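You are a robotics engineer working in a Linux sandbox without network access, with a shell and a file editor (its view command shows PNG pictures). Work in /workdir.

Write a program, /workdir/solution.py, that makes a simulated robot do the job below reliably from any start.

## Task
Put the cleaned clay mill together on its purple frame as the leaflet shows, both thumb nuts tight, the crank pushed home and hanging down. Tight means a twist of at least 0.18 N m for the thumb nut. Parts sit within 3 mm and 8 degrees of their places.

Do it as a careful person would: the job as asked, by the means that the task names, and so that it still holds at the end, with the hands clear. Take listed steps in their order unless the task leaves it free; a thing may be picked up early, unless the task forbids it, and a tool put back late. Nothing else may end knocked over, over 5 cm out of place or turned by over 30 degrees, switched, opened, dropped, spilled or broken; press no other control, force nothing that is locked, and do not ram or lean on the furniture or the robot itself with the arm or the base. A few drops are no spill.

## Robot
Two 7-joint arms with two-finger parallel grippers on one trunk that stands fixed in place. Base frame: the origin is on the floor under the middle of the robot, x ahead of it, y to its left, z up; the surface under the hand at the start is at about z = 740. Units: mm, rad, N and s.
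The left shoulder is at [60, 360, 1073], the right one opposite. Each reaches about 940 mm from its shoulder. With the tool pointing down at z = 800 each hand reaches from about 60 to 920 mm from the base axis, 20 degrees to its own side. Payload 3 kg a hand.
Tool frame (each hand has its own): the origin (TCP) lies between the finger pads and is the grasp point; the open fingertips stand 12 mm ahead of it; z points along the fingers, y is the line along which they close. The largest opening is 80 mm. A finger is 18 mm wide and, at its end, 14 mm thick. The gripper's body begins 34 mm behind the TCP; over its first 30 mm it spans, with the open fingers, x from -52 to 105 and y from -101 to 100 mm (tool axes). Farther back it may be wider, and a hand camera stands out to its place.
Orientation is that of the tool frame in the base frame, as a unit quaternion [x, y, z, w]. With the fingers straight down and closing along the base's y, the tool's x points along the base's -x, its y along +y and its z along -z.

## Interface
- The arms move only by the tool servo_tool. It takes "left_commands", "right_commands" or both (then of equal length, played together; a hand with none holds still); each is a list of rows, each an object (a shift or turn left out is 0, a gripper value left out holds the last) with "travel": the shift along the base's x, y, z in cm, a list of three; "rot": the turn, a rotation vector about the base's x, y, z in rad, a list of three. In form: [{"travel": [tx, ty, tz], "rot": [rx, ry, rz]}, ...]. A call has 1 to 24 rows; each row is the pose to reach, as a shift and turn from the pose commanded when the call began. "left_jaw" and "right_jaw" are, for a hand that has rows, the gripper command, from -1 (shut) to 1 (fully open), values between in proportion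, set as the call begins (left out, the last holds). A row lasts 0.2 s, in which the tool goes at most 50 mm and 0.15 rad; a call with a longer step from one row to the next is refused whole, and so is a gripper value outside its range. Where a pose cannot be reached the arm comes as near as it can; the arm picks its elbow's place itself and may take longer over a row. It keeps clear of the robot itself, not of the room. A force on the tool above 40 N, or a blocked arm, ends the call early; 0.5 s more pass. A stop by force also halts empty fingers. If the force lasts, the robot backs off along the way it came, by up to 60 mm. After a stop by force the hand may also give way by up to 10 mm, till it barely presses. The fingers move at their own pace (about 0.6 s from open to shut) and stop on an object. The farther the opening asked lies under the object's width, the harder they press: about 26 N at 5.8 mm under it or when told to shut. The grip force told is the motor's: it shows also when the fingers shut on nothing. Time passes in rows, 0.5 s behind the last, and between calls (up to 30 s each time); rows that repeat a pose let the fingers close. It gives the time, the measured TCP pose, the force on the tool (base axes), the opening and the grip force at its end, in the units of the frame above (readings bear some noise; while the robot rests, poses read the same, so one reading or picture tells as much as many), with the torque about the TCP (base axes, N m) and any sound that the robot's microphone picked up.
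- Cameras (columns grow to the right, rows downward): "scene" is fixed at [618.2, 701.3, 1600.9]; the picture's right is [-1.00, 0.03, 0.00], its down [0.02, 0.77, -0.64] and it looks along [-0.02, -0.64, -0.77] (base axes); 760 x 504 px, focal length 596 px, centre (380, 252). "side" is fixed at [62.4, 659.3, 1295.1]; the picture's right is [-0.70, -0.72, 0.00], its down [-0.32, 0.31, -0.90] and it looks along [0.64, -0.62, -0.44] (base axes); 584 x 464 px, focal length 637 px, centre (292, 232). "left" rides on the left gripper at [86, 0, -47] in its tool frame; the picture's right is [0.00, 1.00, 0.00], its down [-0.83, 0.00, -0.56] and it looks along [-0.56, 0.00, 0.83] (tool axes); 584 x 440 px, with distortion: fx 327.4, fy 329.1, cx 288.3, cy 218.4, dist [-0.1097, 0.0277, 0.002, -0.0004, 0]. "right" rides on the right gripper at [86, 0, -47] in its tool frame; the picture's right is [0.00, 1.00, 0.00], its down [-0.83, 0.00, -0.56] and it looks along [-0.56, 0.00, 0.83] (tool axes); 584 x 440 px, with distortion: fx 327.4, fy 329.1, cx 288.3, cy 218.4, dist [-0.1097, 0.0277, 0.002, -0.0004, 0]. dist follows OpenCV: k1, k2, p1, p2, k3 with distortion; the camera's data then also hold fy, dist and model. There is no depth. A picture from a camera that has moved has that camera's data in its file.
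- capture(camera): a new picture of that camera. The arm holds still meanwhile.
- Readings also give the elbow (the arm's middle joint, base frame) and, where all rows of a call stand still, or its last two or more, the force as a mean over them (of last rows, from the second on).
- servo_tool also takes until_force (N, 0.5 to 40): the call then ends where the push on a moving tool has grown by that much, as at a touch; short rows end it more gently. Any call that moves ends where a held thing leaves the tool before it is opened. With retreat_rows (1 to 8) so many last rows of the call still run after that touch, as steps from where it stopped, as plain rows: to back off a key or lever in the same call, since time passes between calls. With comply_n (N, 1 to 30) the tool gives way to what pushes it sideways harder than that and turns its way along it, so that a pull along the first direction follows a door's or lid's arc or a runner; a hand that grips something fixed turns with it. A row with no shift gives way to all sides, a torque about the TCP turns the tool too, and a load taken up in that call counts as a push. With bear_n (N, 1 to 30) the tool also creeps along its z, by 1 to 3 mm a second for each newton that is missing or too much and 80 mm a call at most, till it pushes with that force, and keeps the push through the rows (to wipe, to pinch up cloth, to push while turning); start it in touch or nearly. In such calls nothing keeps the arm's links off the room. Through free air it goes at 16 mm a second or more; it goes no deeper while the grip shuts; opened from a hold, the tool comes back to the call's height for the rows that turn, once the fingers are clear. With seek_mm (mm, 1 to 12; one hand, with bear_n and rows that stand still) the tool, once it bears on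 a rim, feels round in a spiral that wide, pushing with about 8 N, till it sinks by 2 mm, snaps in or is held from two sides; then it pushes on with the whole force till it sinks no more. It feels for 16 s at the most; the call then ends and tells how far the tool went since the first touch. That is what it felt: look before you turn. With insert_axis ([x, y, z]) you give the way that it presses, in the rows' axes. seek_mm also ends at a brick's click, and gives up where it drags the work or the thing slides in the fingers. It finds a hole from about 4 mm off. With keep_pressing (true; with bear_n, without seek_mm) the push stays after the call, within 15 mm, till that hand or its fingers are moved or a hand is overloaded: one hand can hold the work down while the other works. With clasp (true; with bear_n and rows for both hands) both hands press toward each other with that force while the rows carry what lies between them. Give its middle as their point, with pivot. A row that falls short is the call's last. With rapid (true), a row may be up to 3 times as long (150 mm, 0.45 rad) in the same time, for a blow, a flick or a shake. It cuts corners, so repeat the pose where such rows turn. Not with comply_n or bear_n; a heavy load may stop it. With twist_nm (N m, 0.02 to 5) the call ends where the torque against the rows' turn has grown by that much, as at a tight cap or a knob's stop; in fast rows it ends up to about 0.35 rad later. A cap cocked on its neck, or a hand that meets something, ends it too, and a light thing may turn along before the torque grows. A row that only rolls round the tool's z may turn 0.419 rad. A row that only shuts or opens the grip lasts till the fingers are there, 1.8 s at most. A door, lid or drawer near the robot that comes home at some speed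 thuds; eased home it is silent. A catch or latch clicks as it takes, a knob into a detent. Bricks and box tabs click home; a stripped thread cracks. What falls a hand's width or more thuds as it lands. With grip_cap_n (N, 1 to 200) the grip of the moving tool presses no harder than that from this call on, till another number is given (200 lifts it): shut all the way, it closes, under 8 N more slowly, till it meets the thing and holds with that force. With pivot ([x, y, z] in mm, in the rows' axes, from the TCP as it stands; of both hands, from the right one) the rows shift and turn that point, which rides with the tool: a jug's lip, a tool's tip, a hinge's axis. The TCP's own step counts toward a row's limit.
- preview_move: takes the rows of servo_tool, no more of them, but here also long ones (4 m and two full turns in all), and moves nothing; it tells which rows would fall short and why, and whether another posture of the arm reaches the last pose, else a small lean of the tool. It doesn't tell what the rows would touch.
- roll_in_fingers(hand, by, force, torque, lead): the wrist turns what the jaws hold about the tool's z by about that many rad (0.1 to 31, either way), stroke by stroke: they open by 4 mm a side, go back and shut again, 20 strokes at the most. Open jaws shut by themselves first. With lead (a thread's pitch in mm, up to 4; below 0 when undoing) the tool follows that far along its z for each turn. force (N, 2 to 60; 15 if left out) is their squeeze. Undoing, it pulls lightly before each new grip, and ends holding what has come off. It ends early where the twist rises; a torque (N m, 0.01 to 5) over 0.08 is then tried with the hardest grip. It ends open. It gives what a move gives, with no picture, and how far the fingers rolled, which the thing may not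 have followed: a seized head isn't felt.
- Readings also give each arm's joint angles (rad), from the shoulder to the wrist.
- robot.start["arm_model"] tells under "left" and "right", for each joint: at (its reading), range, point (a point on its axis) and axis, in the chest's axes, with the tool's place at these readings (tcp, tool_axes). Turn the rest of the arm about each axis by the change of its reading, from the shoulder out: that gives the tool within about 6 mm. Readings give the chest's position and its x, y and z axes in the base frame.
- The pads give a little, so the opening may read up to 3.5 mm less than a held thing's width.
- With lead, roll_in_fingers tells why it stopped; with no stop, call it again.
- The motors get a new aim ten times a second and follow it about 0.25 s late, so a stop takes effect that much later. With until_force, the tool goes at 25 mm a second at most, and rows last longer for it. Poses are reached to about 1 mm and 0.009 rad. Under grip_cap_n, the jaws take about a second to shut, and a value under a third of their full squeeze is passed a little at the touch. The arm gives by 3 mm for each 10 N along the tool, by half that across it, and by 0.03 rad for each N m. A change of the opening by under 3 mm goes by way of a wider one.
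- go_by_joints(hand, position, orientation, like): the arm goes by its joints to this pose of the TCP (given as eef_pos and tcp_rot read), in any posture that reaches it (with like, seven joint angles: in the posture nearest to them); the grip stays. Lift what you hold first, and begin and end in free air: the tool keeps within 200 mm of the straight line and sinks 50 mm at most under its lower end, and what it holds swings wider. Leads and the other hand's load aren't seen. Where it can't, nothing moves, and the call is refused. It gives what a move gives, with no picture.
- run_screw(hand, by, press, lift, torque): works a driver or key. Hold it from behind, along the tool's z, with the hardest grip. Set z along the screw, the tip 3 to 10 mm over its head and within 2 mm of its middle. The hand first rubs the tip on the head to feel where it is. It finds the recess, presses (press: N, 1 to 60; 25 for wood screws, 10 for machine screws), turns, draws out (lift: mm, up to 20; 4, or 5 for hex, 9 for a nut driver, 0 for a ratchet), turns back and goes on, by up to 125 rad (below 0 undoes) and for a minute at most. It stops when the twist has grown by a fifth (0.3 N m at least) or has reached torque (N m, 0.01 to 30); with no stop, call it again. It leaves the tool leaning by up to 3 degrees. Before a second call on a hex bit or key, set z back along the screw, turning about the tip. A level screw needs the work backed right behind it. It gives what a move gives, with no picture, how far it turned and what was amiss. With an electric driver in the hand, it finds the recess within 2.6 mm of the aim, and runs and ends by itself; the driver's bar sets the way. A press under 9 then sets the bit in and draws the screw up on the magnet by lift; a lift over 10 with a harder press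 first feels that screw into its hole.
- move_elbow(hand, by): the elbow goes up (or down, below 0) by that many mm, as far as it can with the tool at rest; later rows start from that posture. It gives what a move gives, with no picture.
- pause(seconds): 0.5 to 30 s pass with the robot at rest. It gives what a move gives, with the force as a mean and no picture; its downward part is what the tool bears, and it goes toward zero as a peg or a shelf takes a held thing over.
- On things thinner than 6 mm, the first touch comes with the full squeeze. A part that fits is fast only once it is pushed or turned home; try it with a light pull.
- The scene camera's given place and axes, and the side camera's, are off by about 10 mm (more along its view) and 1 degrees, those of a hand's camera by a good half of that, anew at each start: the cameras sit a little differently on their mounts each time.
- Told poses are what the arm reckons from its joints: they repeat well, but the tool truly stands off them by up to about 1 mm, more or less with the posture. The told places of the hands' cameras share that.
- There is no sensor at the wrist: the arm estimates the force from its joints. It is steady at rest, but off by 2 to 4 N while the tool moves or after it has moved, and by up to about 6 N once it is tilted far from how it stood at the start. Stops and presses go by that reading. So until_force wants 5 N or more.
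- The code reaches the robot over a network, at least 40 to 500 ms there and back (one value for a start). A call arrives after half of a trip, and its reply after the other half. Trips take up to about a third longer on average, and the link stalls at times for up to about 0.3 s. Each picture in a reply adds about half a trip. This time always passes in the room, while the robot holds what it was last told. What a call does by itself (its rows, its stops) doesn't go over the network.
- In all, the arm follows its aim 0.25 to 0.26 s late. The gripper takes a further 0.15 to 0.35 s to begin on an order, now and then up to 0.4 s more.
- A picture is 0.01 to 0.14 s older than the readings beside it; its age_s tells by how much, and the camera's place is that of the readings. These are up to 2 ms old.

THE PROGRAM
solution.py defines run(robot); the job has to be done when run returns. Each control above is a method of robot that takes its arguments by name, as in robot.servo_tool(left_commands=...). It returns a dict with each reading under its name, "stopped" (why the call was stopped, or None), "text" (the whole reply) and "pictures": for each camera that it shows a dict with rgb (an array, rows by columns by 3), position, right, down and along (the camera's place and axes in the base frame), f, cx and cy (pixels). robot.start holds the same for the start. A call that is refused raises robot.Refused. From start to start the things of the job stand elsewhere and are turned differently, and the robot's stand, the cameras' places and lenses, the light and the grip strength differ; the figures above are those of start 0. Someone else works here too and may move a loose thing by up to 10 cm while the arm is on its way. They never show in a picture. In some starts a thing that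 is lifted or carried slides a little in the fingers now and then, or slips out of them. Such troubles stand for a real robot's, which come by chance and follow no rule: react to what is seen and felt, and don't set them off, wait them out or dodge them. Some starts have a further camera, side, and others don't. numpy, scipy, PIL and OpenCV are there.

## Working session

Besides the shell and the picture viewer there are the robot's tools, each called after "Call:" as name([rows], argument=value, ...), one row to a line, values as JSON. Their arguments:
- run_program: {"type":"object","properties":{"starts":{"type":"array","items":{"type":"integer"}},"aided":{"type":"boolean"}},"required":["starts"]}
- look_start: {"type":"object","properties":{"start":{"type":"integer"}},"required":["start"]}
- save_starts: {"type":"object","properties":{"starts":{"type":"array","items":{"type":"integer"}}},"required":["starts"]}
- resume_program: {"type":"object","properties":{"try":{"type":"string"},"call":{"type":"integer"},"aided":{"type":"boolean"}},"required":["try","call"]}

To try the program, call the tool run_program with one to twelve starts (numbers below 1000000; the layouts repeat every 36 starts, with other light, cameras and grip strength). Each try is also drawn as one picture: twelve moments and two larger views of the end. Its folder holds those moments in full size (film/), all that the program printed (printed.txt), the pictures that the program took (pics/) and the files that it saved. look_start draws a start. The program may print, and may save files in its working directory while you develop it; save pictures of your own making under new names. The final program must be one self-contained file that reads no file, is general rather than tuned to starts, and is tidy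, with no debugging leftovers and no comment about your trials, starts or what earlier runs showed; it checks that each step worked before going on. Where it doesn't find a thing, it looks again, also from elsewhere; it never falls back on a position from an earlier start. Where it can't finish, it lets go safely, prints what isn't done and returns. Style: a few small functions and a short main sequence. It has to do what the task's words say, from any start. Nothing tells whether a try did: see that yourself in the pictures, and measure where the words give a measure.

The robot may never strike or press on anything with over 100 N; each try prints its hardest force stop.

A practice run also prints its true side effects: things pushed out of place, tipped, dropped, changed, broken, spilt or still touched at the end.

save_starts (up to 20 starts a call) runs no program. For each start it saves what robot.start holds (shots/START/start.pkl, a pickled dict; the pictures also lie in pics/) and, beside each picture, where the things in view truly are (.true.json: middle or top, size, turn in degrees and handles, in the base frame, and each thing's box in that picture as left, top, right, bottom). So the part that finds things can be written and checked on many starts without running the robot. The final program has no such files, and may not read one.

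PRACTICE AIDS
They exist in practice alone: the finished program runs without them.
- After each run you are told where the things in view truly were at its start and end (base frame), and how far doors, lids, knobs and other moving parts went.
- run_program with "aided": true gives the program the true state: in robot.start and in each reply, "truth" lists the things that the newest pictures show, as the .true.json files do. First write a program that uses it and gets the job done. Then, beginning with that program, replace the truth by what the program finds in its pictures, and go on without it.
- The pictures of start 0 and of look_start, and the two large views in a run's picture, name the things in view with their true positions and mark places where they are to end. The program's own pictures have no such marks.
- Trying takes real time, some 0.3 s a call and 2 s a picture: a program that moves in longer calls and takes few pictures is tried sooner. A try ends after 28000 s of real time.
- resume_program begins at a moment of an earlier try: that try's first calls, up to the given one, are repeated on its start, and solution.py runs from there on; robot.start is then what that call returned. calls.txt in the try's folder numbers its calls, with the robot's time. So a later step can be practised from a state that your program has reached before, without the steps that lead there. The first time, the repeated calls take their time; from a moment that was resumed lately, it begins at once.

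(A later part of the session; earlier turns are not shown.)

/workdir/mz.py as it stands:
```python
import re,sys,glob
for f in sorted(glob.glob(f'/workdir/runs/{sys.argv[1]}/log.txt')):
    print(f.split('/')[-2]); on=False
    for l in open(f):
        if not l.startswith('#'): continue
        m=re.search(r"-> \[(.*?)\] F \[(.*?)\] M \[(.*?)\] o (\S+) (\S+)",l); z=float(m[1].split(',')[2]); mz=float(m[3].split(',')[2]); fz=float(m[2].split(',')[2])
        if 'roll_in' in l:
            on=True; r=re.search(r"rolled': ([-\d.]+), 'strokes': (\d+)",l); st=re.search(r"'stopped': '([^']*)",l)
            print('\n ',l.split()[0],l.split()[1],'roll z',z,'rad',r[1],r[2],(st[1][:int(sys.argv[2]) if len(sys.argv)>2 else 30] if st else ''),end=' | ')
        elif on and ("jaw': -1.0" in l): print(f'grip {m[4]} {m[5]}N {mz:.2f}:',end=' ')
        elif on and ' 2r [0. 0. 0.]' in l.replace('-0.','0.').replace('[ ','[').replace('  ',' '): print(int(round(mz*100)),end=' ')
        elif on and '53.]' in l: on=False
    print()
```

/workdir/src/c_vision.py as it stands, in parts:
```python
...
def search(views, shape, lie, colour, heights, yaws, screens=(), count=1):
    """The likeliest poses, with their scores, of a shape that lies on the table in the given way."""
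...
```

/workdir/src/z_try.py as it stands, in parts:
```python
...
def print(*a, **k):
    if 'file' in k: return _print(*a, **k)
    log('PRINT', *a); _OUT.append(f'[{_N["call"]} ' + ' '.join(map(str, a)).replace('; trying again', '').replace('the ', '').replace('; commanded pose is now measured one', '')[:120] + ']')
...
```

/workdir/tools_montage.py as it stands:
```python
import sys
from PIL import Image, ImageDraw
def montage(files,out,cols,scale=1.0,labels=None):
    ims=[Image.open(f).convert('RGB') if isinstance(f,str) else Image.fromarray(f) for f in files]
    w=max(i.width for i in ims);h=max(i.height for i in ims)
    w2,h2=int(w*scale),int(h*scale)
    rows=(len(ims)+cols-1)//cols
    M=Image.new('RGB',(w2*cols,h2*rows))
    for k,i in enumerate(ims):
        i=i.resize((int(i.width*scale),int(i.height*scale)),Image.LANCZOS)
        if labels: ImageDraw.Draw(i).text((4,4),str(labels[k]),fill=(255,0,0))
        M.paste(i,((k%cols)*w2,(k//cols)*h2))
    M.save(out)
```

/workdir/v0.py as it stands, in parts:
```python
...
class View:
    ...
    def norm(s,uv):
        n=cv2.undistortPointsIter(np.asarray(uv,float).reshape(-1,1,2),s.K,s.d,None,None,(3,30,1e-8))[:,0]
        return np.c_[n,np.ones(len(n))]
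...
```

View /workdir/tmp/a.png

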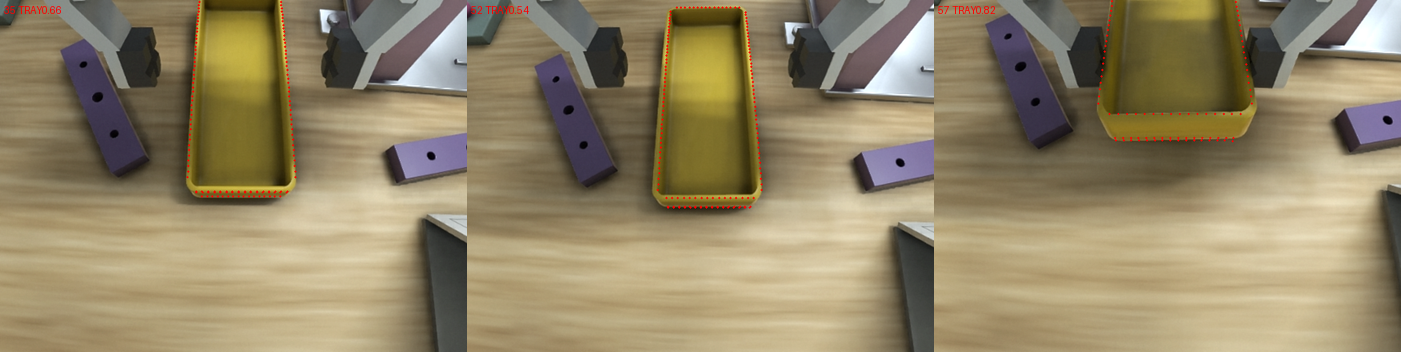

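```bash
cd /workdir && for n in 88 90 91 93 94 102 103 105 112 113 115 116 117; do grep "^#$n " runs/017_start27/log.txt | sed 's/.*->//; s/ o .*//' ; done; echo; for n in 57 58 59 60; do grep "^#$n " runs/017_start6/log.txt | sed 's/.*->//; s/ o .*//' ; done; python - <<'EOF'
import re,glob,numpy as np
ch=[]
for f in glob.glob('/workdir/runs/01[567]*/log.txt'):
    last={}
    for l in open(f):
        m=re.search(r"^#(\d+) t\d+ (\w).*F \[(.*?)\]",l)
        if not m: continue
        F=np.array(eval(m[3]))
        if 'until_force' in l and m[2] in last and 'stopped' not in l and ('-45' in l or '-44' in l or '-4' in l[:40]): ch.append(np.linalg.norm(F-last[m[2]]))
        last[m[2]]=F
print(len(ch),np.percentile(ch,[50,90,99,100]))
EOF
python mz.py '017_start[36]'; python mz.py '017_start[12][79]'; python show.py 017_start6 54 56 c=2 s=1; cp tmp/a.png tmp/b.png; python show.py 017_start19 153-158 c=2 s=1
```

```text
 [690.6, 3.1, 856.9] F [1.5, 1.6, -1.0] M [-0.35, 0.29, 0.21]
 [690.5, 3.2, 856.9] F [1.8, 1.5, -1.0] M [-0.41, 0.28, 0.26]
 [690.0, 4.0, 849.3] F [0.5, 0.5, -0.8] M [-0.43, 0.12, 0.29]
 [689.6, 3.6, 847.9] F [1.2, 0.0, -2.0] M [-0.43, 0.14, 0.24]
 [689.9, 3.7, 856.5] F [1.2, 0.5, -2.4] M [-0.38, 0.04, 0.24]
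 [690.7, 3.3, 856.4] F [0.9, 1.2, -1.7] M [-0.55, 0.24, 0.23]
 [690.2, 3.3, 849.0] F [-0.7, 2.1, -1.0] M [-0.53, 0.15, -0.04]
 [689.6, 3.4, 844.5] F [-0.4, 0.8, -1.5] M [-0.39, 0.14, 0.24]
 [690.7, 2.5, 856.8] F [0.5, 1.8, -1.9] M [-0.46, 0.04, 0.19]
 [690.0, 2.5, 849.2] F [0.1, 0.8, 0.2] M [-0.39, 0.22, 0.37]
 [689.6, 2.7, 839.0] F [-3.1, 0.5, 1.0] M [-0.55, 0.31, 0.21]
 [690.3, 3.2, 838.7] F [-1.9, 1.5, -1.3] M [-0.42, 0.27, 0.17]
 [684.4, 3.1, 889.1] F [1.5, 1.6, 1.0] M [-0.58, 0.28, 0.08]

 [704.5, 16.6, 812.7] F [-0.6, 1.8, -0.8] M [-0.17, -0.11, -0.06]
 [705.1, 16.7, 804.6] F [0.9, 0.6, -0.2] M [-0.02, 0.04, 0.04]
 [705.2, 17.4, 785.0] F [0.8, 1.8, -0.6] M [-0.04, 0.03, -0.05]
 [704.9, 16.1, 812.3] F [0.4, 1.3, -4.0] M [-0.03, -0.03, -0.1]
132 [1.53449628 2.77034553 4.00088126 4.53210768]
017_start3

  #243 t561 roll z 876.1 rad 3.002 2  | 12 
  #246 t635 roll z 872.9 rad 19.722 7  | 
  #249 t706 roll z 870.7 rad 15.533 7 the twist at the wrist rose to | -11 -2 -3 -2 -13 -14 6 1 -5 -7 grip 27.0 25.4N -0.17: 12 13 -7 10 -16 -11 0 8 19 16 30 20 16 35 27 8 13 35 30 27 37 
  #304 t811 roll z 876.3 rad 3.002 2  | 
  #306 t877 roll z 875.6 rad 17.104 6  | 
  #308 t944 roll z 871.3 rad 17.104 6  | 
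  #310 t963 roll z 871.9 rad 0.977 2 the twist at the wrist rose to | 8 8 12 9 13 11 6 4 1 -7 grip 26.6 25.5N 0.05: 19 21 32 18 27 24 29 25 28 30 24 20 30 35 32 33 27 20 17 22 13 11 15 5 -3 -5 0 24 38 45 37 50 
017_start6

  #275 t666 roll z 876.0 rad 3.002 2  | -18 
  #278 t741 roll z 874.2 rad 19.897 7  | 
  #281 t812 roll z 872.6 rad 15.254 7 the twist at the wrist rose to | -22 -21 -17 -23 -24 -21 -14 -16 -16 -10 grip 27.4 21.2N -0.10: -5 3 -1 11 6 11 4 -14 -14 -8 -28 -36 -35 -31 -10 -5 14 -9 20 22 29 12 
  #338 t921 roll z 875.9 rad 3.002 3  | 
  #340 t989 roll z 873.5 rad 17.453 7  | 
  #342 t1074 roll z 870.0 rad 16.877 9 the twist at the wrist rose to | -13 -11 -6 -14 -15 -14 -17 -18 -13 -17 grip 27.0 21.1N -0.10: 4 0 17 16 11 17 23 16 22 8 6 4 -8 -2 11 11 5 5 3 2 -6 -2 17 19 25 20 21 
017_start19

  #242 t530 roll z 876.9 rad 3.002 2  | 
  #245 t605 roll z 876.0 rad 19.897 7  | 
  #248 t677 roll z 872.9 rad 15.254 7 the twist at the wrist rose to | -6 -7 -10 -5 1 -3 -3 -6 -9 -6 grip 25.9 37.0N 0.00: 19 26 16 28 32 38 44 
  #292 t774 roll z 876.7 rad 3.002 3  | 
  #294 t842 roll z 874.6 rad 17.453 7  | 
  #296 t912 roll z 870.2 rad 17.453 7  | 
  #298 t930 roll z 870.6 rad 0.192 2 the twist at the wrist rose to | 24 27 33 20 19 14 27 25 21 23 grip 25.6 36.6N 0.40: 49 48 62 52 67 59 
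017_start27

  #227 t482 roll z 876.0 rad 3.002 2  | 
  #229 t548 roll z 872.7 rad 16.93 6  | 
  #231 t615 roll z 869.5 rad 16.93 6  | 
  #233 t642 roll z 871.0 rad 1.1 3 the twist at the wrist rose to | 11 17 23 27 20 16 14 14 15 14 grip 26.6 25.4N 0.03: 17 1 11 11 12 34 37 34 26 40 25 27 36 33 34 27 37 33 24 31 21 32 25 39 32 32 37 35 36 35 26 32 35 36 
  #282 t720 roll z 870.7 rad 0.297 2 the twist at the wrist rose to | 23 16 17 14 9 6 10 12 9 7 grip 27.2 25.8N 0.08: 29 42 30 34 31 36 33 32 27 23 13 5 14 11 21 11 20 30 26 58 50 55 
  #353 t865 roll z 876.3 rad 3.002 3  | 
  #355 t933 roll z 872.6 rad 17.453 7  | 
  #357 t1002 roll z 869.6 rad 17.453 7  | 
  #359 t1018 roll z 871.4 rad 0.367 2 the twist at the wrist rose to | 19 22 18 19 19 15 16 17 11 18 grip 25.6 25.0N 0.23: 25 18 39 32 34 23 19 47 39 38 51 35 46 47 39 48 42 32 34 28 27 24 26 43 44 34 23 22 21 29 5 20 7 17 
  #408 t1086 roll z 871.4 rad 0.192 2 the twist at the wrist rose to | 19 17 21 12 8 7 14 17 17 19 grip 27.4 25.5N 0.12: 36 31 21 23 23 31 35 30 29 14 22 14 26 49 57 52 
```

View /workdir/tmp/b.png

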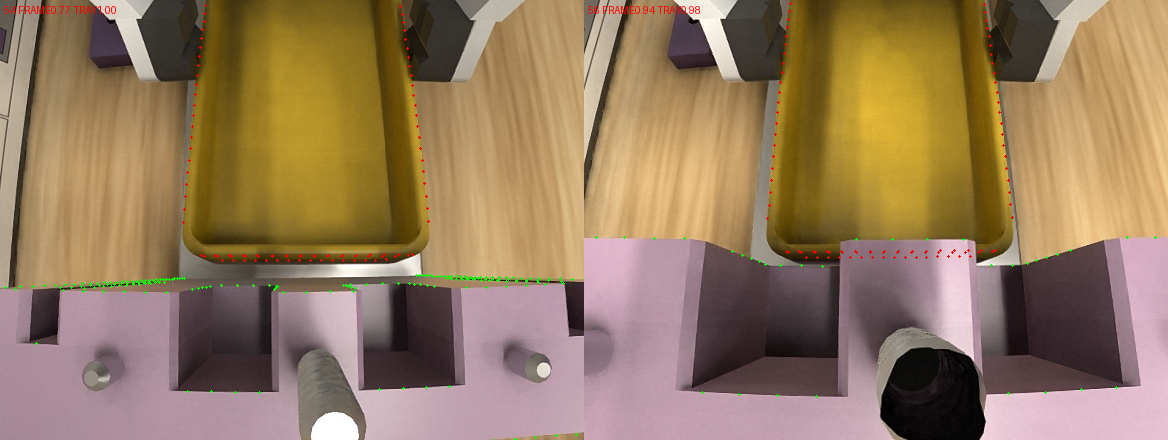

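View /workdir/tmp/a.png

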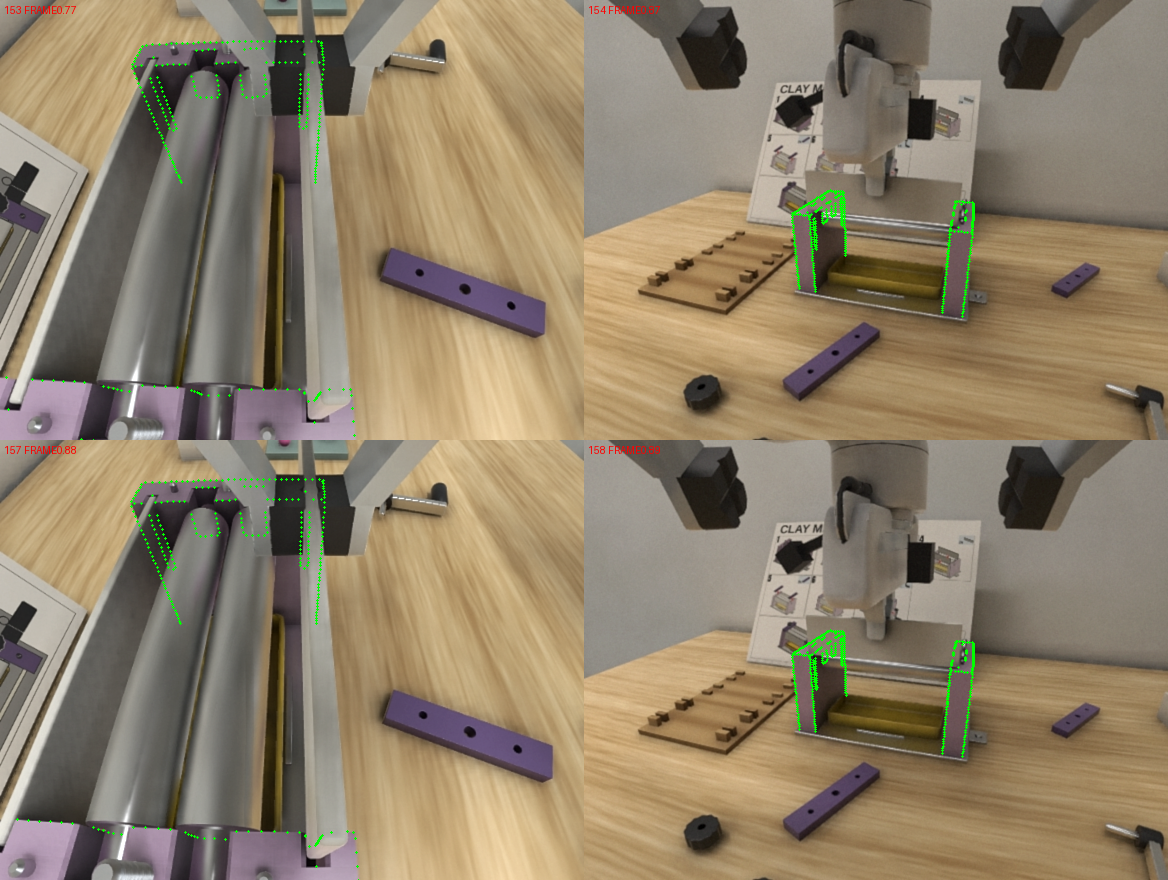

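```bash
cd /workdir && python - <<'EOF'
import re,glob,numpy as np
free=[]
for f in sorted(glob.glob('/workdir/runs/01[567]*/log.txt')):
    L=[l for l in open(f) if l[0]=='#']; M=[float(re.search(r" M \[(.*?)\]",l)[1].split(',')[2]) for l in L]
    for i,l in enumerate(L):
        if "jaw': -0.05" in l and ' 5r' in l and ' 2r' in L[i-1]:
            print(f.split('/')[-2],l.split()[0],L[i-1].split(' o ')[1].strip(),[int(m*100) for m in M[i-4:i]],'open',int(M[i]*100),int(M[i+1]*100),'drop',int((M[i-1]-M[i])*100))
EOF
```

```text
015_start1 #256 25.5 22.7 [-15, -36, -24, 9] open 2 -6 drop 6
015_start1 #278 26.5 21.7 [11, 9, -17, 9] open -5 5 drop 14
015_start1 #310 26.3 22.0 [52, 31, 32, 64] open 14 15 drop 50
016_start0 #255 25.6 25.9 [40, 34, 24, 43] open 10 -13 drop 32
016_start0 #320 25.6 23.0 [-18, 4, -3, -9] open -2 -18 drop -6
016_start12 #241 25.5 41.3 [42, 39, 47, 46] open 18 5 drop 28
016_start12 #318 25.5 42.3 [20, 39, 55, 52] open -9 4 drop 61
016_start4 #236 27.0 32.3 [35, 34, 43, 47] open 18 21 drop 28
016_start4 #302 26.2 28.6 [39, 36, 45, 40] open 4 13 drop 36
016_start9 #257 27.4 31.2 [30, 27, 5, 11] open -17 -14 drop 28
016_start9 #304 25.5 30.9 [17, 11, 20, 22] open -19 -21 drop 41
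017_start19 #269 25.9 37.1 [28, 32, 38, 44] open -13 -10 drop 57
017_start19 #318 25.6 36.9 [62, 52, 67, 59] open 30 28 drop 28
017_start27 #281 27.2 24.2 [26, 32, 35, 36] open 25 16 drop 10
017_start27 #318 26.0 24.9 [26, 57, 50, 55] open 7 3 drop 48
017_start27 #407 27.0 24.5 [5, 20, 7, 17] open 15 13 drop 2
017_start27 #438 25.6 24.8 [26, 49, 56, 52] open 19 19 drop 33
017_start3 #284 26.2 25.0 [35, 30, 27, 37] open 1 -1 drop 36
017_start3 #356 25.6 25.2 [38, 45, 37, 50] open 10 10 drop 40
017_start6 #317 25.6 21.0 [20, 22, 28, 12] open -9 -9 drop 21
017_start6 #383 25.6 20.8 [19, 25, 20, 21] open -13 -11 drop 34
```

```bash
cd /workdir && wc -l src/*.py && cat src/a_geometry.py src/b_things.py
```

```text
  197 src/a_geometry.py
   51 src/b_things.py
  281 src/c_vision.py
  211 src/d_arm.py
  211 src/e_workplace.py
  131 src/f_grips.py
  138 src/g_handling.py
  200 src/h_steps.py
   80 src/y_debug.py
   21 src/z_survey_test.py
   28 src/z_try.py
   52 src/z_try012.py
 1601 total
import itertools
from collections import namedtuple
from contextlib import suppress
from functools import cached_property

import cv2
import numpy as np
from scipy.ndimage import binary_erosion
from scipy.spatial import cKDTree
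from scipy.spatial.transform import Rotation

X, Y, Z = np.eye(3)


# ---------------------------------------------------------------- poses (4 x 4, mm)

def shift(x=0.0, y=0.0, z=0.0):
    pose = np.eye(4)
    pose[:3, 3] = x, y, z
    return pose


def turn(axis, degrees):
    return twist([0, 0, 0, *(np.radians(degrees) * np.asarray(axis))])


def twist(six):
    """The pose given by a shift and a rotation vector."""
    pose = shift(*six[:3])
    pose[:3, :3] = cv2.Rodrigues(np.array(six[3:], float))[0]
    return pose


def inverse(pose):
    back = np.eye(4)
    back[:3, :3] = pose[:3, :3].T
    back[:3, 3] = -pose[:3, 3] @ pose[:3, :3]
    return back


def apply(pose, points):
    return np.asarray(points, float) @ pose[:3, :3].T + pose[:3, 3]


def unit(vector):
    return vector / (np.linalg.norm(vector, axis=-1, keepdims=True) + 1e-12)


def ramp(value, low, high):
    return np.clip((value - low) / (high - low), 0, 1)


def gap(start, end):
    """The shift and the rotation vector, in base axes, that lead from one pose to another."""
    return end[:3, 3] - start[:3, 3], Rotation.from_matrix(end[:3, :3] @ start[:3, :3].T).as_rotvec()


def between(start, end, share):
    travel, rot = gap(start, end)
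    return twist([*(start[:3, 3] + share * travel), *(share * rot)]) @ shift(*-start[:3, 3]) @ start


def pivoted(pose, change, axes):
    """A pose after a change that is given in other axes."""
    return axes @ change @ inverse(axes) @ pose


# ---------------------------------------------------------------- shapes

def box(x, y, z):
    """A box from three ranges; a single number stands for plus and minus that much."""
    return np.array([sorted(r) if np.ndim(r) else (-r, r) for r in (x, y, z)], float).T


def circle(centre, axis, radius, count):
    """Points on a circle, and their tangents."""
    u = unit(np.cross(axis, X if abs(axis[0]) < 0.9 else Y))
    angles = np.linspace(0, 2 * np.pi, count, endpoint=False)[:, None]
    spokes = np.cos(angles) * u + np.sin(angles) * np.cross(axis, u)
    return centre + radius * spokes, np.cross(axis, spokes)


def along(start, end, pitch, least=1):
    count = max(least, int(np.linalg.norm(np.subtract(end, start)) / pitch))
    return start + np.subtract(end, start) * (np.arange(count)[:, None] + 0.5) / count


def distance_to_boxes(points, boxes):
    """Signed distance from points to the nearest of some boxes."""
    points, nearest = np.moveaxis(points, -1, 0).copy(), np.inf
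    for low, high in boxes:
        x, y, z = (np.maximum(a - p, p - b) for p, a, b in zip(points, low, high))
        outside = np.sqrt(sum(np.maximum(beyond, 0) ** 2 for beyond in (x, y, z)))
        nearest = np.minimum(nearest, outside + np.minimum(np.maximum(np.maximum(x, y), z), 0))
    return nearest


def lowest(boxes, pose):
    return (np.asarray(boxes) * pose[2, :3]).min(1).sum(1).min() + pose[2, 3]


def distance_to_line(points, start, end):
    way = end - start
    return np.linalg.norm(points - start - np.outer(np.clip((points - start) @ way / (way @ way), 0, 1), way), axis=1)


class Shape:
    """A rigid thing made of boxes and rods (start, end, radius), with rings (centre, normal, radius) on its faces.

    sharp picks the box edges that show in pictures; with a colour, only the outline of that colour counts.
    """

    def __init__(self, boxes=(), rods=(), rings=(), pitch=3.0, least=1, sharp=None, colour=None):
        self.boxes = np.reshape(boxes, (-1, 2, 3))
        self.rods = [(np.array(a, float), np.array(b, float), r) for a, b, r in rods]
        self.rings = [(np.array(c, float), np.array(n, float), r) for c, n, r in rings]
        self.pitch, self.colour = pitch, colour
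        points, tangents = self._box_edges(least)
        keep = sharp(points, tangents) if sharp else slice(None)
        self.edges = points[keep], tangents[keep]
        self.solids = [np.array(list(itertools.product(*b.T))) for b in self.boxes]
        self.solids += [np.vstack([circle(c, unit(b - a), r, 16)[0] for c in (a, b)]) for a, b, r in self.rods]
        self.bounds = np.array([(solid.min(0), solid.max(0)) for solid in self.solids])
        self.hulls = [np.vstack([solid] + [along(p, q, 12) for p, q in self._struts(solid)]) for solid in self.solids]

    @staticmethod
    def _struts(solid):
        if len(solid) > 8:
            return zip(*np.split(solid, 2))
        return [(p, q) for p, q in itertools.combinations(solid, 2) if (p != q).sum() == 1]

    def _box_edges(self, least):
        points, tangents = [np.zeros((0, 3))], [np.zeros((0, 3))]
        for corners, axis, i, j in itertools.product(self.boxes, range(3), (0, 1), (0, 1)):
            t, u, v = np.roll(np.eye(3), -axis, axis=0)
            foot = corners[i] * u + corners[j] * v
            line = along(foot + corners[0] * t, foot + corners[1] * t, self.pitch, least)
            around = line[:, None, None] + 0.1 * np.array([u + v, u - v, v - u, -u - v])[:, None]
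            filled = ((around > self.boxes[:, 0]) & (around < self.boxes[:, 1])).all(3).any(2).sum(1)
            points.append(line[filled == 1])
            tangents.append(np.tile(t, (len(points[-1]), 1)))
        return np.vstack(points), np.vstack(tangents)

    @cached_property
    def skin(self):
        """Points all over the surface."""
        points = []
        for low, high in self.boxes:
            pitch = max(6, (high - low).max() / 25)
            grid = np.array(list(itertools.product(*(np.linspace(a, b, int((b - a) / pitch) + 2)
                                                     for a, b in zip(low, high)))))
            points.append(grid[((grid == low) | (grid == high)).any(1)])
        for start, end, radius in self.rods:
            points += [circle(centre, unit(end - start), radius, int(4 + 2 * radius))[0]
                       for centre in (start, *along(start, end, 8), end)]
        return np.vstack(points)

    def apart(self, one, other):
        """How far the shape's corners are from each other, at the most, in two poses."""
        corners = np.vstack(self.solids)
        return np.linalg.norm(apply(one, corners) - apply(other, corners), axis=1).max()

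    def hides(self, points, eye, grow=-0.3):
        """Which of the points this shape, grown by so much, covers from the eye."""
        rays = eye - points + 1e-9
        low = (self.boxes[:, 0] - grow - points[:, None]) / rays[:, None]
        high = (self.boxes[:, 1] + grow - points[:, None]) / rays[:, None]
        enter, leave = np.minimum(low, high).max(2), np.maximum(low, high).min(2)
        hidden = (np.maximum(enter, 0) < np.minimum(leave, 1)).any(1)
        for start, end, radius in self.rods:
            axis, length = unit(end - start), np.linalg.norm(end - start)
            height, climb = (points - start) @ axis, rays @ axis
            off, drift = points - start - np.outer(height, axis), rays - np.outer(climb, axis)
            a, b = (drift ** 2).sum(1), (off * drift).sum(1)
            root = np.sqrt(np.maximum(b * b - a * ((off ** 2).sum(1) - (radius + grow) ** 2), 0))
            caps = np.array([-grow - height, length + grow - height]) / climb
            enter = np.maximum((-b - root) / a, caps.min(0))
            leave = np.minimum((-b + root) / a, caps.max(0))
            hidden |= np.maximum(enter, 0) < np.minimum(leave, 1)
        return hidden

    def outline(self, eye):
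        """Points and tangents of the edges that show from the eye."""
        pieces = [self.edges]
        for start, end, radius in self.rods:
            axis = unit(end - start)
            pieces += [circle(cap, axis, radius, max(12, int(6.3 * radius / self.pitch))) for cap in (start, end)]
            out = eye - start - axis * ((eye - start) @ axis)
            near = radius / np.linalg.norm(out)
            for side in (-1, 1) if near < 1 else ():
                rim = radius * (near * unit(out) + side * np.sqrt(1 - near ** 2) * np.cross(axis, unit(out)))
                line = along(start + rim, end + rim, self.pitch)
                pieces.append((line, np.tile(axis, (len(line), 1))))
        pieces += [circle(c, n, r, 12) for c, n, r in self.rings if unit(eye - c) @ n > 0.3]
        points, tangents = (np.vstack(p) for p in zip(*pieces))
        seen = ~self.hides(points, eye)
        return points[seen], tangents[seen]


# ---------------------------------------------------------------- the mill
# Its axes: x across the rollers, y along them and away from the crank, z up from the table.

TABLE = 740.0
CHEEK_TOP = 105.6
AXLE = 90.4
STUD_Y, STUD_TOP = 87.7, 124.5


def cheek_boxes(side):
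    """One cheek with its two roller pockets and two scraper slots."""
    inner, outer = 76.75 * side, 98.8 * side
    boxes = [box(6.7, (inner, outer), (6, CHEEK_TOP))]
    for s in (-1, 1):
        boxes += [box((a * s, b * s), (inner, outer), (6, CHEEK_TOP)) for a, b in ((20.3, 39.6), (44.1, 51.85))]
        for a, b, back, floor in ((6.7, 20.3, 90.6, 84), (39.6, 44.1, 84.65, 60)):
            boxes.append(box((a * s, b * s), (back * side, outer), (6, CHEEK_TOP)))
            boxes.append(box((a * s, b * s), (inner, back * side), (6, floor)))
    return boxes


def unchamfered(points, tangents):
    return (points[:, 2] > 7) & ~((points[:, 2] > CHEEK_TOP - 6) & (abs(points[:, 0]) < 50) & (tangents[:, 0] == 0))


BASE = box(54, 104, (0, 6))
FRAME = Shape(cheek_boxes(-1) + cheek_boxes(1) + [BASE], sharp=unchamfered)
CHEEKS = Shape([box(51.85, (76.75 * s, 98.8 * s), (6, CHEEK_TOP)) for s in (-1, 1)])
PLATE = Shape([BASE, box(11, 125, (0, 7))])
FRAME_BULK = Shape([*CHEEKS.boxes, *PLATE.boxes],
                   [((0, STUD_Y * s, CHEEK_TOP), (0, STUD_Y * s, STUD_TOP), 3) for s in (-1, 1)])
LEAFLET = Shape([box((0, 300), 210, (-2, 0))], pitch=8)
LEAFLET_LEAN = shift(z=3.5) @ turn(Y, -60)
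LEAFLET_BULK = Shape([box((0, 300), 210, (-40, 0)), box((60, 150), 210, (-160, 0))], pitch=40)

REST = Shape([box(106, 70, (0, 8)), box(106, (45, 66), (0, 20)), box(106, (-66, -45), (0, 20))], pitch=40)

TRAY = Shape([box(28.3, 71.9, (6.5, 8.6)), box(27.2, 70.8, (-8.6, 6.5))], colour="yellow",
             sharp=lambda points, _: (abs(points[:, 0]) < 24) | (abs(points[:, 1]) < 67))
ROLLER = Shape(rods=[((0, -75, 0), (0, 75, 0), 12.35), ((0, -90, 0), (0, 90, 0), 6.3)], pitch=2)
SCRAPER = Shape([box(1.9, 83.8, 22.5)], pitch=6, least=8)
COVER = Shape([box(51.8, 10.85, 4.85)], pitch=2,
              rings=[((x, 0, 5 * s), s * Z, r) for s in (-1, 1) for x, r in ((-30, 2.8), (0, 3.7), (30, 2.8))])
NUT = Shape(rods=[((0, 0, -3), (0, 0, 7.8), 13.4), ((0, 0, -7.8), (0, 0, -2), 8)],
            rings=[((0, 0, 8 * s), s * Z, 3.2) for s in (-1, 1)], pitch=2)
CRANK = Shape([box(5.8, (-12.8, -6.2), (-64.5, 0))], pitch=2,
              rods=[((0, 0, 0), (0, 23, 0), 2.6), ((0, -15.7, 0), (0, 0, 0), 8.9), ((0, -52, -60), (0, -17, -60), 8.5)])
LOOKALIKES = {"yellow": [LEAFLET_BULK], "purple": [LEAFLET_BULK, CHEEKS, COVER], "black": [LEAFLET_BULK, NUT, CRANK],
              "grey": [LEAFLET_BULK, PLATE, ROLLER, SCRAPER, NUT, CRANK]}
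```

```bash
cd /workdir && cat src/c_vision.py
```

```text
# ---------------------------------------------------------------- pictures

CAMERA_IN_TOOL = shift(85.8, 0, -47.4) @ turn(Y, -34.19) @ turn(Z, 90)
LUMA_CHROMA = np.float32([[0.299, 0.587, 0.114], [-0.25, -0.5, 0.75], [0.75, -0.63, -0.12]])
WOOD = np.array([0.14, -0.27, 4.8])
CELL = 2.0
TABLE_GRID = np.dstack(np.meshgrid(np.arange(300, 1100, CELL), np.arange(-660, 560, CELL), indexing="ij"))
WITHIN_REACH = (np.linalg.norm(abs(TABLE_GRID) - (60, 360), axis=2) < 930) & (TABLE_GRID[..., 1] < 500)


def fingers(opening):
    spans = ((0, 14.5, (-4.5, 12)), (3, 22, (-14, -4.5)), (8, 27, (-34, -14)))
    return [box(9, (s * (opening / 2 + a), s * (opening / 2 + b)), z) for s in (-1, 1) for a, b, z in spans]


class View:
    """One picture of a hand camera, placed by the arm's calibration as it stands."""

    def __init__(self, arm, picture):
        self.arm, self.rgb, self.fingers = arm, np.asarray(picture["rgb"]), Shape(fingers(arm.opening), pitch=30)
        self.told = shift(*picture["position"])
        axes = np.transpose([picture["right"], picture["down"], picture["along"]])
        self.told[:3, :3] = Rotation.from_matrix(axes).as_matrix()
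        self.focal = np.array([picture["f"], picture.get("fy", picture["f"])])
        self.centre = np.array([picture["cx"], picture["cy"]])
        self.lens = [float(k) for k in picture.get("dist", np.zeros(5))]
        self.correction = np.eye(4)

    @property
    def pose(self):
        return self.correction @ shift(*self.arm.bias) @ self.told @ self.arm.mount

    @property
    def tool(self):
        return self.correction @ shift(*self.arm.bias) @ self.told @ inverse(CAMERA_IN_TOOL)

    def pixels(self, points):
        """Pixels of points that are given in the camera's axes."""
        x, y, depth = np.moveaxis(points, -1, 0)
        depth = np.maximum(depth, np.hypot(x, y) / 2 + 1e-3)
        x, y = x / depth, y / depth
        k1, k2, p1, p2, k3 = self.lens
        r = x * x + y * y
        gain = 1 + r * (k1 + r * (k2 + r * k3))
        bent = [x * gain + 2 * p1 * x * y + p2 * (r + 2 * x * x), y * gain + 2 * p2 * x * y + p1 * (r + 2 * y * y)]
        return np.stack(bent, -1) * self.focal + self.centre

    def project(self, points):
        return self.pixels(np.float32(apply(inverse(self.pose), points)))

    @cached_property
    def tone(self):
        return cv2.GaussianBlur(self.rgb.astype(np.float32), (0, 0), 0.6) @ LUMA_CHROMA.T

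    @cached_property
    def colours(self):
        """How much (0 to 255) each pixel looks like each material, with the table's wood as the white balance."""
        logs = np.log(cv2.GaussianBlur(self.rgb.astype(np.float32), (0, 0), 0.9) + 8)
        tints = np.dstack([logs[..., 0] - logs[..., 1], logs[..., 2] - logs[..., 1], logs.mean(2)])
        some, wood = tints[::4, ::4].reshape(-1, 3), WOOD
        for spread in (0.14, 0.08):
            like = some[(abs(some[:, :2] - wood[:2]) < spread).all(1)]
            wood = np.median(like, axis=0) if len(like) > 0.1 * len(some) else wood
        red, blue, light = np.moveaxis(tints - np.float32(wood), 2, 0)
        purple = ramp(blue + 1.7 * red, 0.12, 0.28) * ramp(blue, 0.18, 0.3)
        green = ramp(-red, 0.22, 0.28)
        grey = ramp(blue - red, 0.1, 0.24) * (1 - purple) * (1 - green)
        ridge = ramp(cv2.morphologyEx(light, cv2.MORPH_TOPHAT, np.ones((15, 15))), 0.08, 0.25)
        shares = {"purple": purple, "yellow": ramp(-blue, 0.2, 0.4), "grey": grey, "bright line": ridge * grey ** 0.5,
                  "black": grey * ramp(-light, 0.3, 0.55), "not wood": ramp(abs(blue - red), 0.14, 0.26)}
        return {colour: np.uint8(share * 255) for colour, share in shares.items()}

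    def shows(self, colour):
        return self.colours[colour] / np.float32(255)

    def silhouette(self, shape, in_camera, grow=0):
        mask = np.zeros(self.rgb.shape[:2], np.uint8)
        for hull in shape.hulls:
            points = apply(in_camera, hull)
            pixels = self.pixels(points[points[:, 2] > 5])
            if len(pixels) > 2:
                cv2.fillConvexPoly(mask, cv2.convexHull(np.int32(pixels * 8)), 1, shift=3)
        return cv2.dilate(mask, np.ones((2 * grow + 1,) * 2, np.uint8))

    def open_sight(self, screens=()):
        """1 where neither the fingers nor any of the screens (shape, pose) show."""
        own = self.silhouette(self.fingers, inverse(CAMERA_IN_TOOL @ self.arm.mount),
                              3 if self.arm.frame is not None else 25)
        for shape, pose in screens:
            own |= self.silhouette(shape, inverse(self.pose) @ pose, 2)
        return np.pad(1 - np.float32(own[3:-3, 3:-3]), 3)

    def sees(self, points, screens):
        return (sample(self.open_sight(), self.project(points)) > 0.99) & ~covered(points, self.pose[:3, 3], screens)

    def find_edges(self, pixels, normals, reach, colour=None):
        """Offset along each normal to the likeliest edge (or to where the colour ends), and a trust in it."""
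        steps = np.arange(-max(reach, 5) - 1.5, max(reach, 5) + 1.6, 0.5)
        across = pixels[:, None] + steps[:, None] * normals[:, None]
        image = self.shows(colour) if colour else self.tone
        profile = np.mean([sample(image, across + s * normals[:, None, ::-1] * (1, -1), cv2.INTER_CUBIC,
                                  cv2.BORDER_REPLICATE) for s in (-1.5, 0, 1.5)], axis=0)
        slope = profile[:, :-2] - profile[:, 2:]
        slope = 30 * np.maximum(slope, 0) if colour else np.linalg.norm(slope, axis=2)
        before, here, after, steps = slope[:, :-2], slope[:, 1:-1], slope[:, 2:], steps[2:-2]
        peaks = here * ((here > before) & (here >= after))
        best = np.arange(len(pixels)), (peaks * np.exp(-0.7 * (steps / reach) ** 2) * (abs(steps) <= reach)).argmax(1)
        nudge = 0.25 * (after - before)[best] / np.maximum((2 * here - before - after)[best], 1e-3)
        return steps[best[1]] + np.clip(nudge, -0.25, 0.25), ramp(peaks[best] - np.quantile(here, 0.3, axis=1), 1.5, 7.5)


def sample(image, pixels, blend=cv2.INTER_LINEAR, border=cv2.BORDER_CONSTANT):
    if pixels.ndim == 2:
        return sample(image, pixels[None], blend, border)[0] if len(pixels) else np.zeros(0)
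    return cv2.remap(image, np.float32(pixels), None, blend, borderMode=border)


# ---------------------------------------------------------------- fitting shapes to pictures

def covered(points, eye, screens, grow=-0.3):
    """Which of the points one of the screens (shape, pose) hides from the eye."""
    hidden = np.zeros(len(points), bool)
    for shape, pose in screens:
        hidden |= shape.hides(apply(inverse(pose), points), apply(inverse(pose), eye), grow)
    return hidden


def match_edges(view, shape, in_camera, reach, colour, screens):
    """Pairs the shape's edge points with lines in the picture: points, normals, their offsets, trust."""
    points, tangents = shape.outline(inverse(in_camera)[:3, 3])
    pixels = view.pixels(apply(in_camera, points))
    normals = unit(view.pixels(apply(in_camera, points + 0.1 * tangents)) - pixels)[:, ::-1] * (1, -1)
    keep = view.sees(apply(view.pose @ in_camera, points), screens)
    if colour:
        body = np.float32(view.silhouette(shape, in_camera))
        outward = np.round(sample(body, pixels - 2.5 * normals) - sample(body, pixels + 2.5 * normals))
        normals, keep = normals * outward[:, None], keep & (outward != 0)
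    points, pixels, normals = points[keep], pixels[keep], normals[keep]
    offsets, trust = view.find_edges(pixels, normals, reach, colour) if keep.any() else np.zeros((2, 0))
    return points, normals, (pixels * normals).sum(1) + offsets, trust


def fit(views, in_camera, spread, stages, screens=()):
    """Finds the numbers x for which in_camera(x, view) lays a shape on the pictures' edges.

    spread is how far from zero each may be expected; a stage is (shape, reach in pixels, colour or None).
    Returns x and the share of the edges that the pictures bear out.
    """
    spread = np.asarray(spread, float)
    x = np.zeros(len(spread))

    def misfit(x):
        return np.concatenate([(view.pixels(apply(in_camera(x * spread, view), points)) * normals).sum(1) - offsets
                               for view, (points, normals, offsets, _) in zip(views, matches)])

    for shape, reach, colour in stages:
        matches = [match_edges(view, shape, in_camera(x * spread, view), reach, colour or shape.colour, screens)
                   for view in views]
        trust = np.concatenate([match[3] for match in matches])
        if len(trust) < 12:
            return x * spread, 0.0
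        start, errors = x, misfit(x)
        slopes = np.transpose([(misfit(x + 1e-3 * step) - errors) / 1e-3 for step in np.eye(len(x))])
        for width in np.geomspace(reach / 1.5, reach / 5, 6):
            weighted = slopes.T * trust / (width ** 2 + (errors + slopes @ (x - start)) ** 2) / 4
            x = start - np.linalg.solve(weighted @ slopes + np.eye(len(x)), weighted @ errors + start)
    return x * spread, np.mean(ramp(-abs(misfit(x)), -1.6, -0.8) * trust ** 0.5)


def refine(views, shape, pose, spread, stages, screens=(), about=None):
    """Fits a shape's pose. spread is three lengths and three angles in degrees, in the axes of about."""
    about = shift(*pose[:3, 3]) if about is None else about
    eyes, rest = {view: inverse(view.pose) @ about for view in views}, inverse(about) @ pose
    x, support = fit(views, lambda x, view: eyes[view] @ twist(x) @ rest, [*spread[:3], *np.radians(spread[3:])],
                     [(shape, *stage) for stage in stages], screens)
    return about @ twist(x) @ rest, support


def filled(views, shape, pose, colour, screens=()):
    """How much of the shape, as far as the views see it, has the colour."""
    points = apply(pose, shape.skin)
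    shown = np.concatenate([sample(cv2.dilate(view.shows(colour), np.ones((5, 5))),
                                   view.project(points[view.sees(points, screens)])) for view in views])
    return shown.sum() / max(len(shown), 20)


def table_layer(height):
    return np.dstack([TABLE_GRID, np.full(TABLE_GRID.shape[:2], TABLE + height)])


def table_maps(view, colour, heights, screens):
    """Seen from above: where the colour shows at all these heights, and how well each place is seen."""
    layers = [table_layer(height) for height in heights]
    pixels = [view.project(layer) for layer in layers]
    sight = view.open_sight(screens)
    rays = view.pose[:3, 3] - layers[0]
    detail = rays[..., 2] / np.linalg.norm(rays, axis=2) ** 3 * 500 ** 2
    return (np.min([sample(view.shows(colour), p) for p in pixels], axis=0),
            np.min([sample(sight, p) for p in pixels], axis=0) * np.float32(ramp(detail, 0.1, 2)))


def footprint(shape, pose, half):
    """The shape seen from above, on a square of table cells round the origin."""
    mask = np.zeros((2 * half + 1,) * 2, np.uint8)
    for solid in shape.solids:
        corners = apply(pose, solid)[:, 1::-1] / CELL + half
        cv2.fillConvexPoly(mask, cv2.convexHull(np.int32(corners * 8)), 1, shift=3)
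    return mask


def search(views, shape, lie, colour, heights, yaws, screens=(), count=1):
    """The likeliest poses, with their scores, of a shape that lies on the table in the given way."""
    maps = [table_maps(view, colour, heights, screens) for view in views]
    shown = sum(m * seen for m, seen in maps) / (sum(seen for _, seen in maps) + 0.02)
    half = int((np.linalg.norm(apply(lie, np.vstack(shape.solids))[:, :2], axis=1).max() + 18) / CELL)
    best, turned = np.full(shown.shape, -1.0), np.zeros(shown.shape)
    for yaw in yaws:
        body = footprint(shape, turn(Z, yaw) @ lie, half)
        ring = abs(cv2.distanceTransform(1 - body, cv2.DIST_L2, 3) * CELL - 12) <= 4
        score = cv2.filter2D(shown, -1, body / body.sum() - ring / ring.sum(), borderType=cv2.BORDER_CONSTANT)
        turned[score > best] = yaw
        best = np.maximum(best, score) * WITHIN_REACH
    found = []
    for _ in range(count):
        cell = np.unravel_index(best.argmax(), best.shape)
        found.append((shift(*TABLE_GRID[cell], TABLE) @ turn(Z, turned[cell]) @ lie, best[cell]))
        near = apply(inverse(found[-1][0]), table_layer(lie[2, 3]))
        best[distance_to_boxes(near, shape.bounds) < 16] = -1
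    return found


def rummage(views, shape, colour, near, screens, alike):
    """The likeliest poses of a shape that lies anyhow, anywhere round a point: those that the colour fills in all views.

    It may be hidden behind the screens, and the colour says nothing where the things that are alike show.
    """
    random, images = np.random.default_rng(0), []
    for view in views:
        patches = cv2.morphologyEx(view.shows(colour) * view.open_sight(alike), cv2.MORPH_TOPHAT, np.ones((91, 91)))
        images.append(cv2.GaussianBlur(np.maximum(patches - 0.4, -0.4 * view.open_sight(screens)), (0, 0), 1.5))

    def evidence(points):
        shown = np.mean([sample(image, view.project(points)) for view, image in zip(views, images)], axis=0)
        return np.where(points[..., 2] > TABLE - 1, shown, -0.4)

    def score(sixes):
        turned = Rotation.from_rotvec(sixes[:, 3:]).as_matrix() @ skin.T
        return evidence(turned.swapaxes(1, 2) + sixes[:, None, :3]).mean(1)

    skin = random.permutation(shape.skin)[:80]
    spots = random.uniform((-260, -260, 0), (260, 260, 150), (400, 500, 3)) + (*near[:2], TABLE)
    spots = spots.reshape(-1, 3)[evidence(spots).argsort(axis=None)[-500:]].repeat(6, axis=0)
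    sixes = np.c_[spots, Rotation.random(len(spots), random_state=0).as_rotvec()]
    for count, step in ((1000, 8), (400, 4), (150, 2), (60, 0.7)):
        sixes = sixes[np.argsort(-score(sixes))[:count]]
        scores = score(sixes)
        for _ in range(40):
            tried = sixes + random.normal(0, step, sixes.shape) * (1, 1, 1, 0.03, 0.03, 0.03) * random.random(sixes.shape)
            better = np.maximum(score(tried), scores)
            sixes, scores = np.where((better > scores)[:, None], tried, sixes), better
    return [twist(six) for six in sixes[np.argsort(-scores)[:12]]]


def clutter(views, screens):
    """Points on whatever else stands on the table: where no view sees through to the wood."""
    floor, layers = table_layer(0), np.array([table_layer(height)[::4, ::4].copy() for height in range(0, 170, 12)])
    seen, open_floor, open_air = 0, False, False
    for view in views:
        sight, pixels = view.open_sight(screens), view.project(floor)
        wood = (1 - cv2.dilate(view.shows("not wood"), np.ones((3, 3)))) * sight
        seen += sample(sight, pixels)
        open_floor |= sample(wood, pixels) > 0.5
        open_air |= np.array([sample(wood, view.project(layer)) for layer in layers]) > 0.5
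    solid = ~open_floor & (seen > 0.99)
    for shape, pose in screens:
        solid[solid] = distance_to_boxes(apply(inverse(pose), floor[solid]), shape.bounds) > 12
    solid = cv2.morphologyEx(np.uint8(solid), cv2.MORPH_OPEN, np.ones((7, 7)))[::4, ::4] > 0
    standing = np.logical_and.accumulate(solid & ~open_air)
    return layers[standing & ~binary_erosion(standing, border_value=1)] + 8 * Z
```

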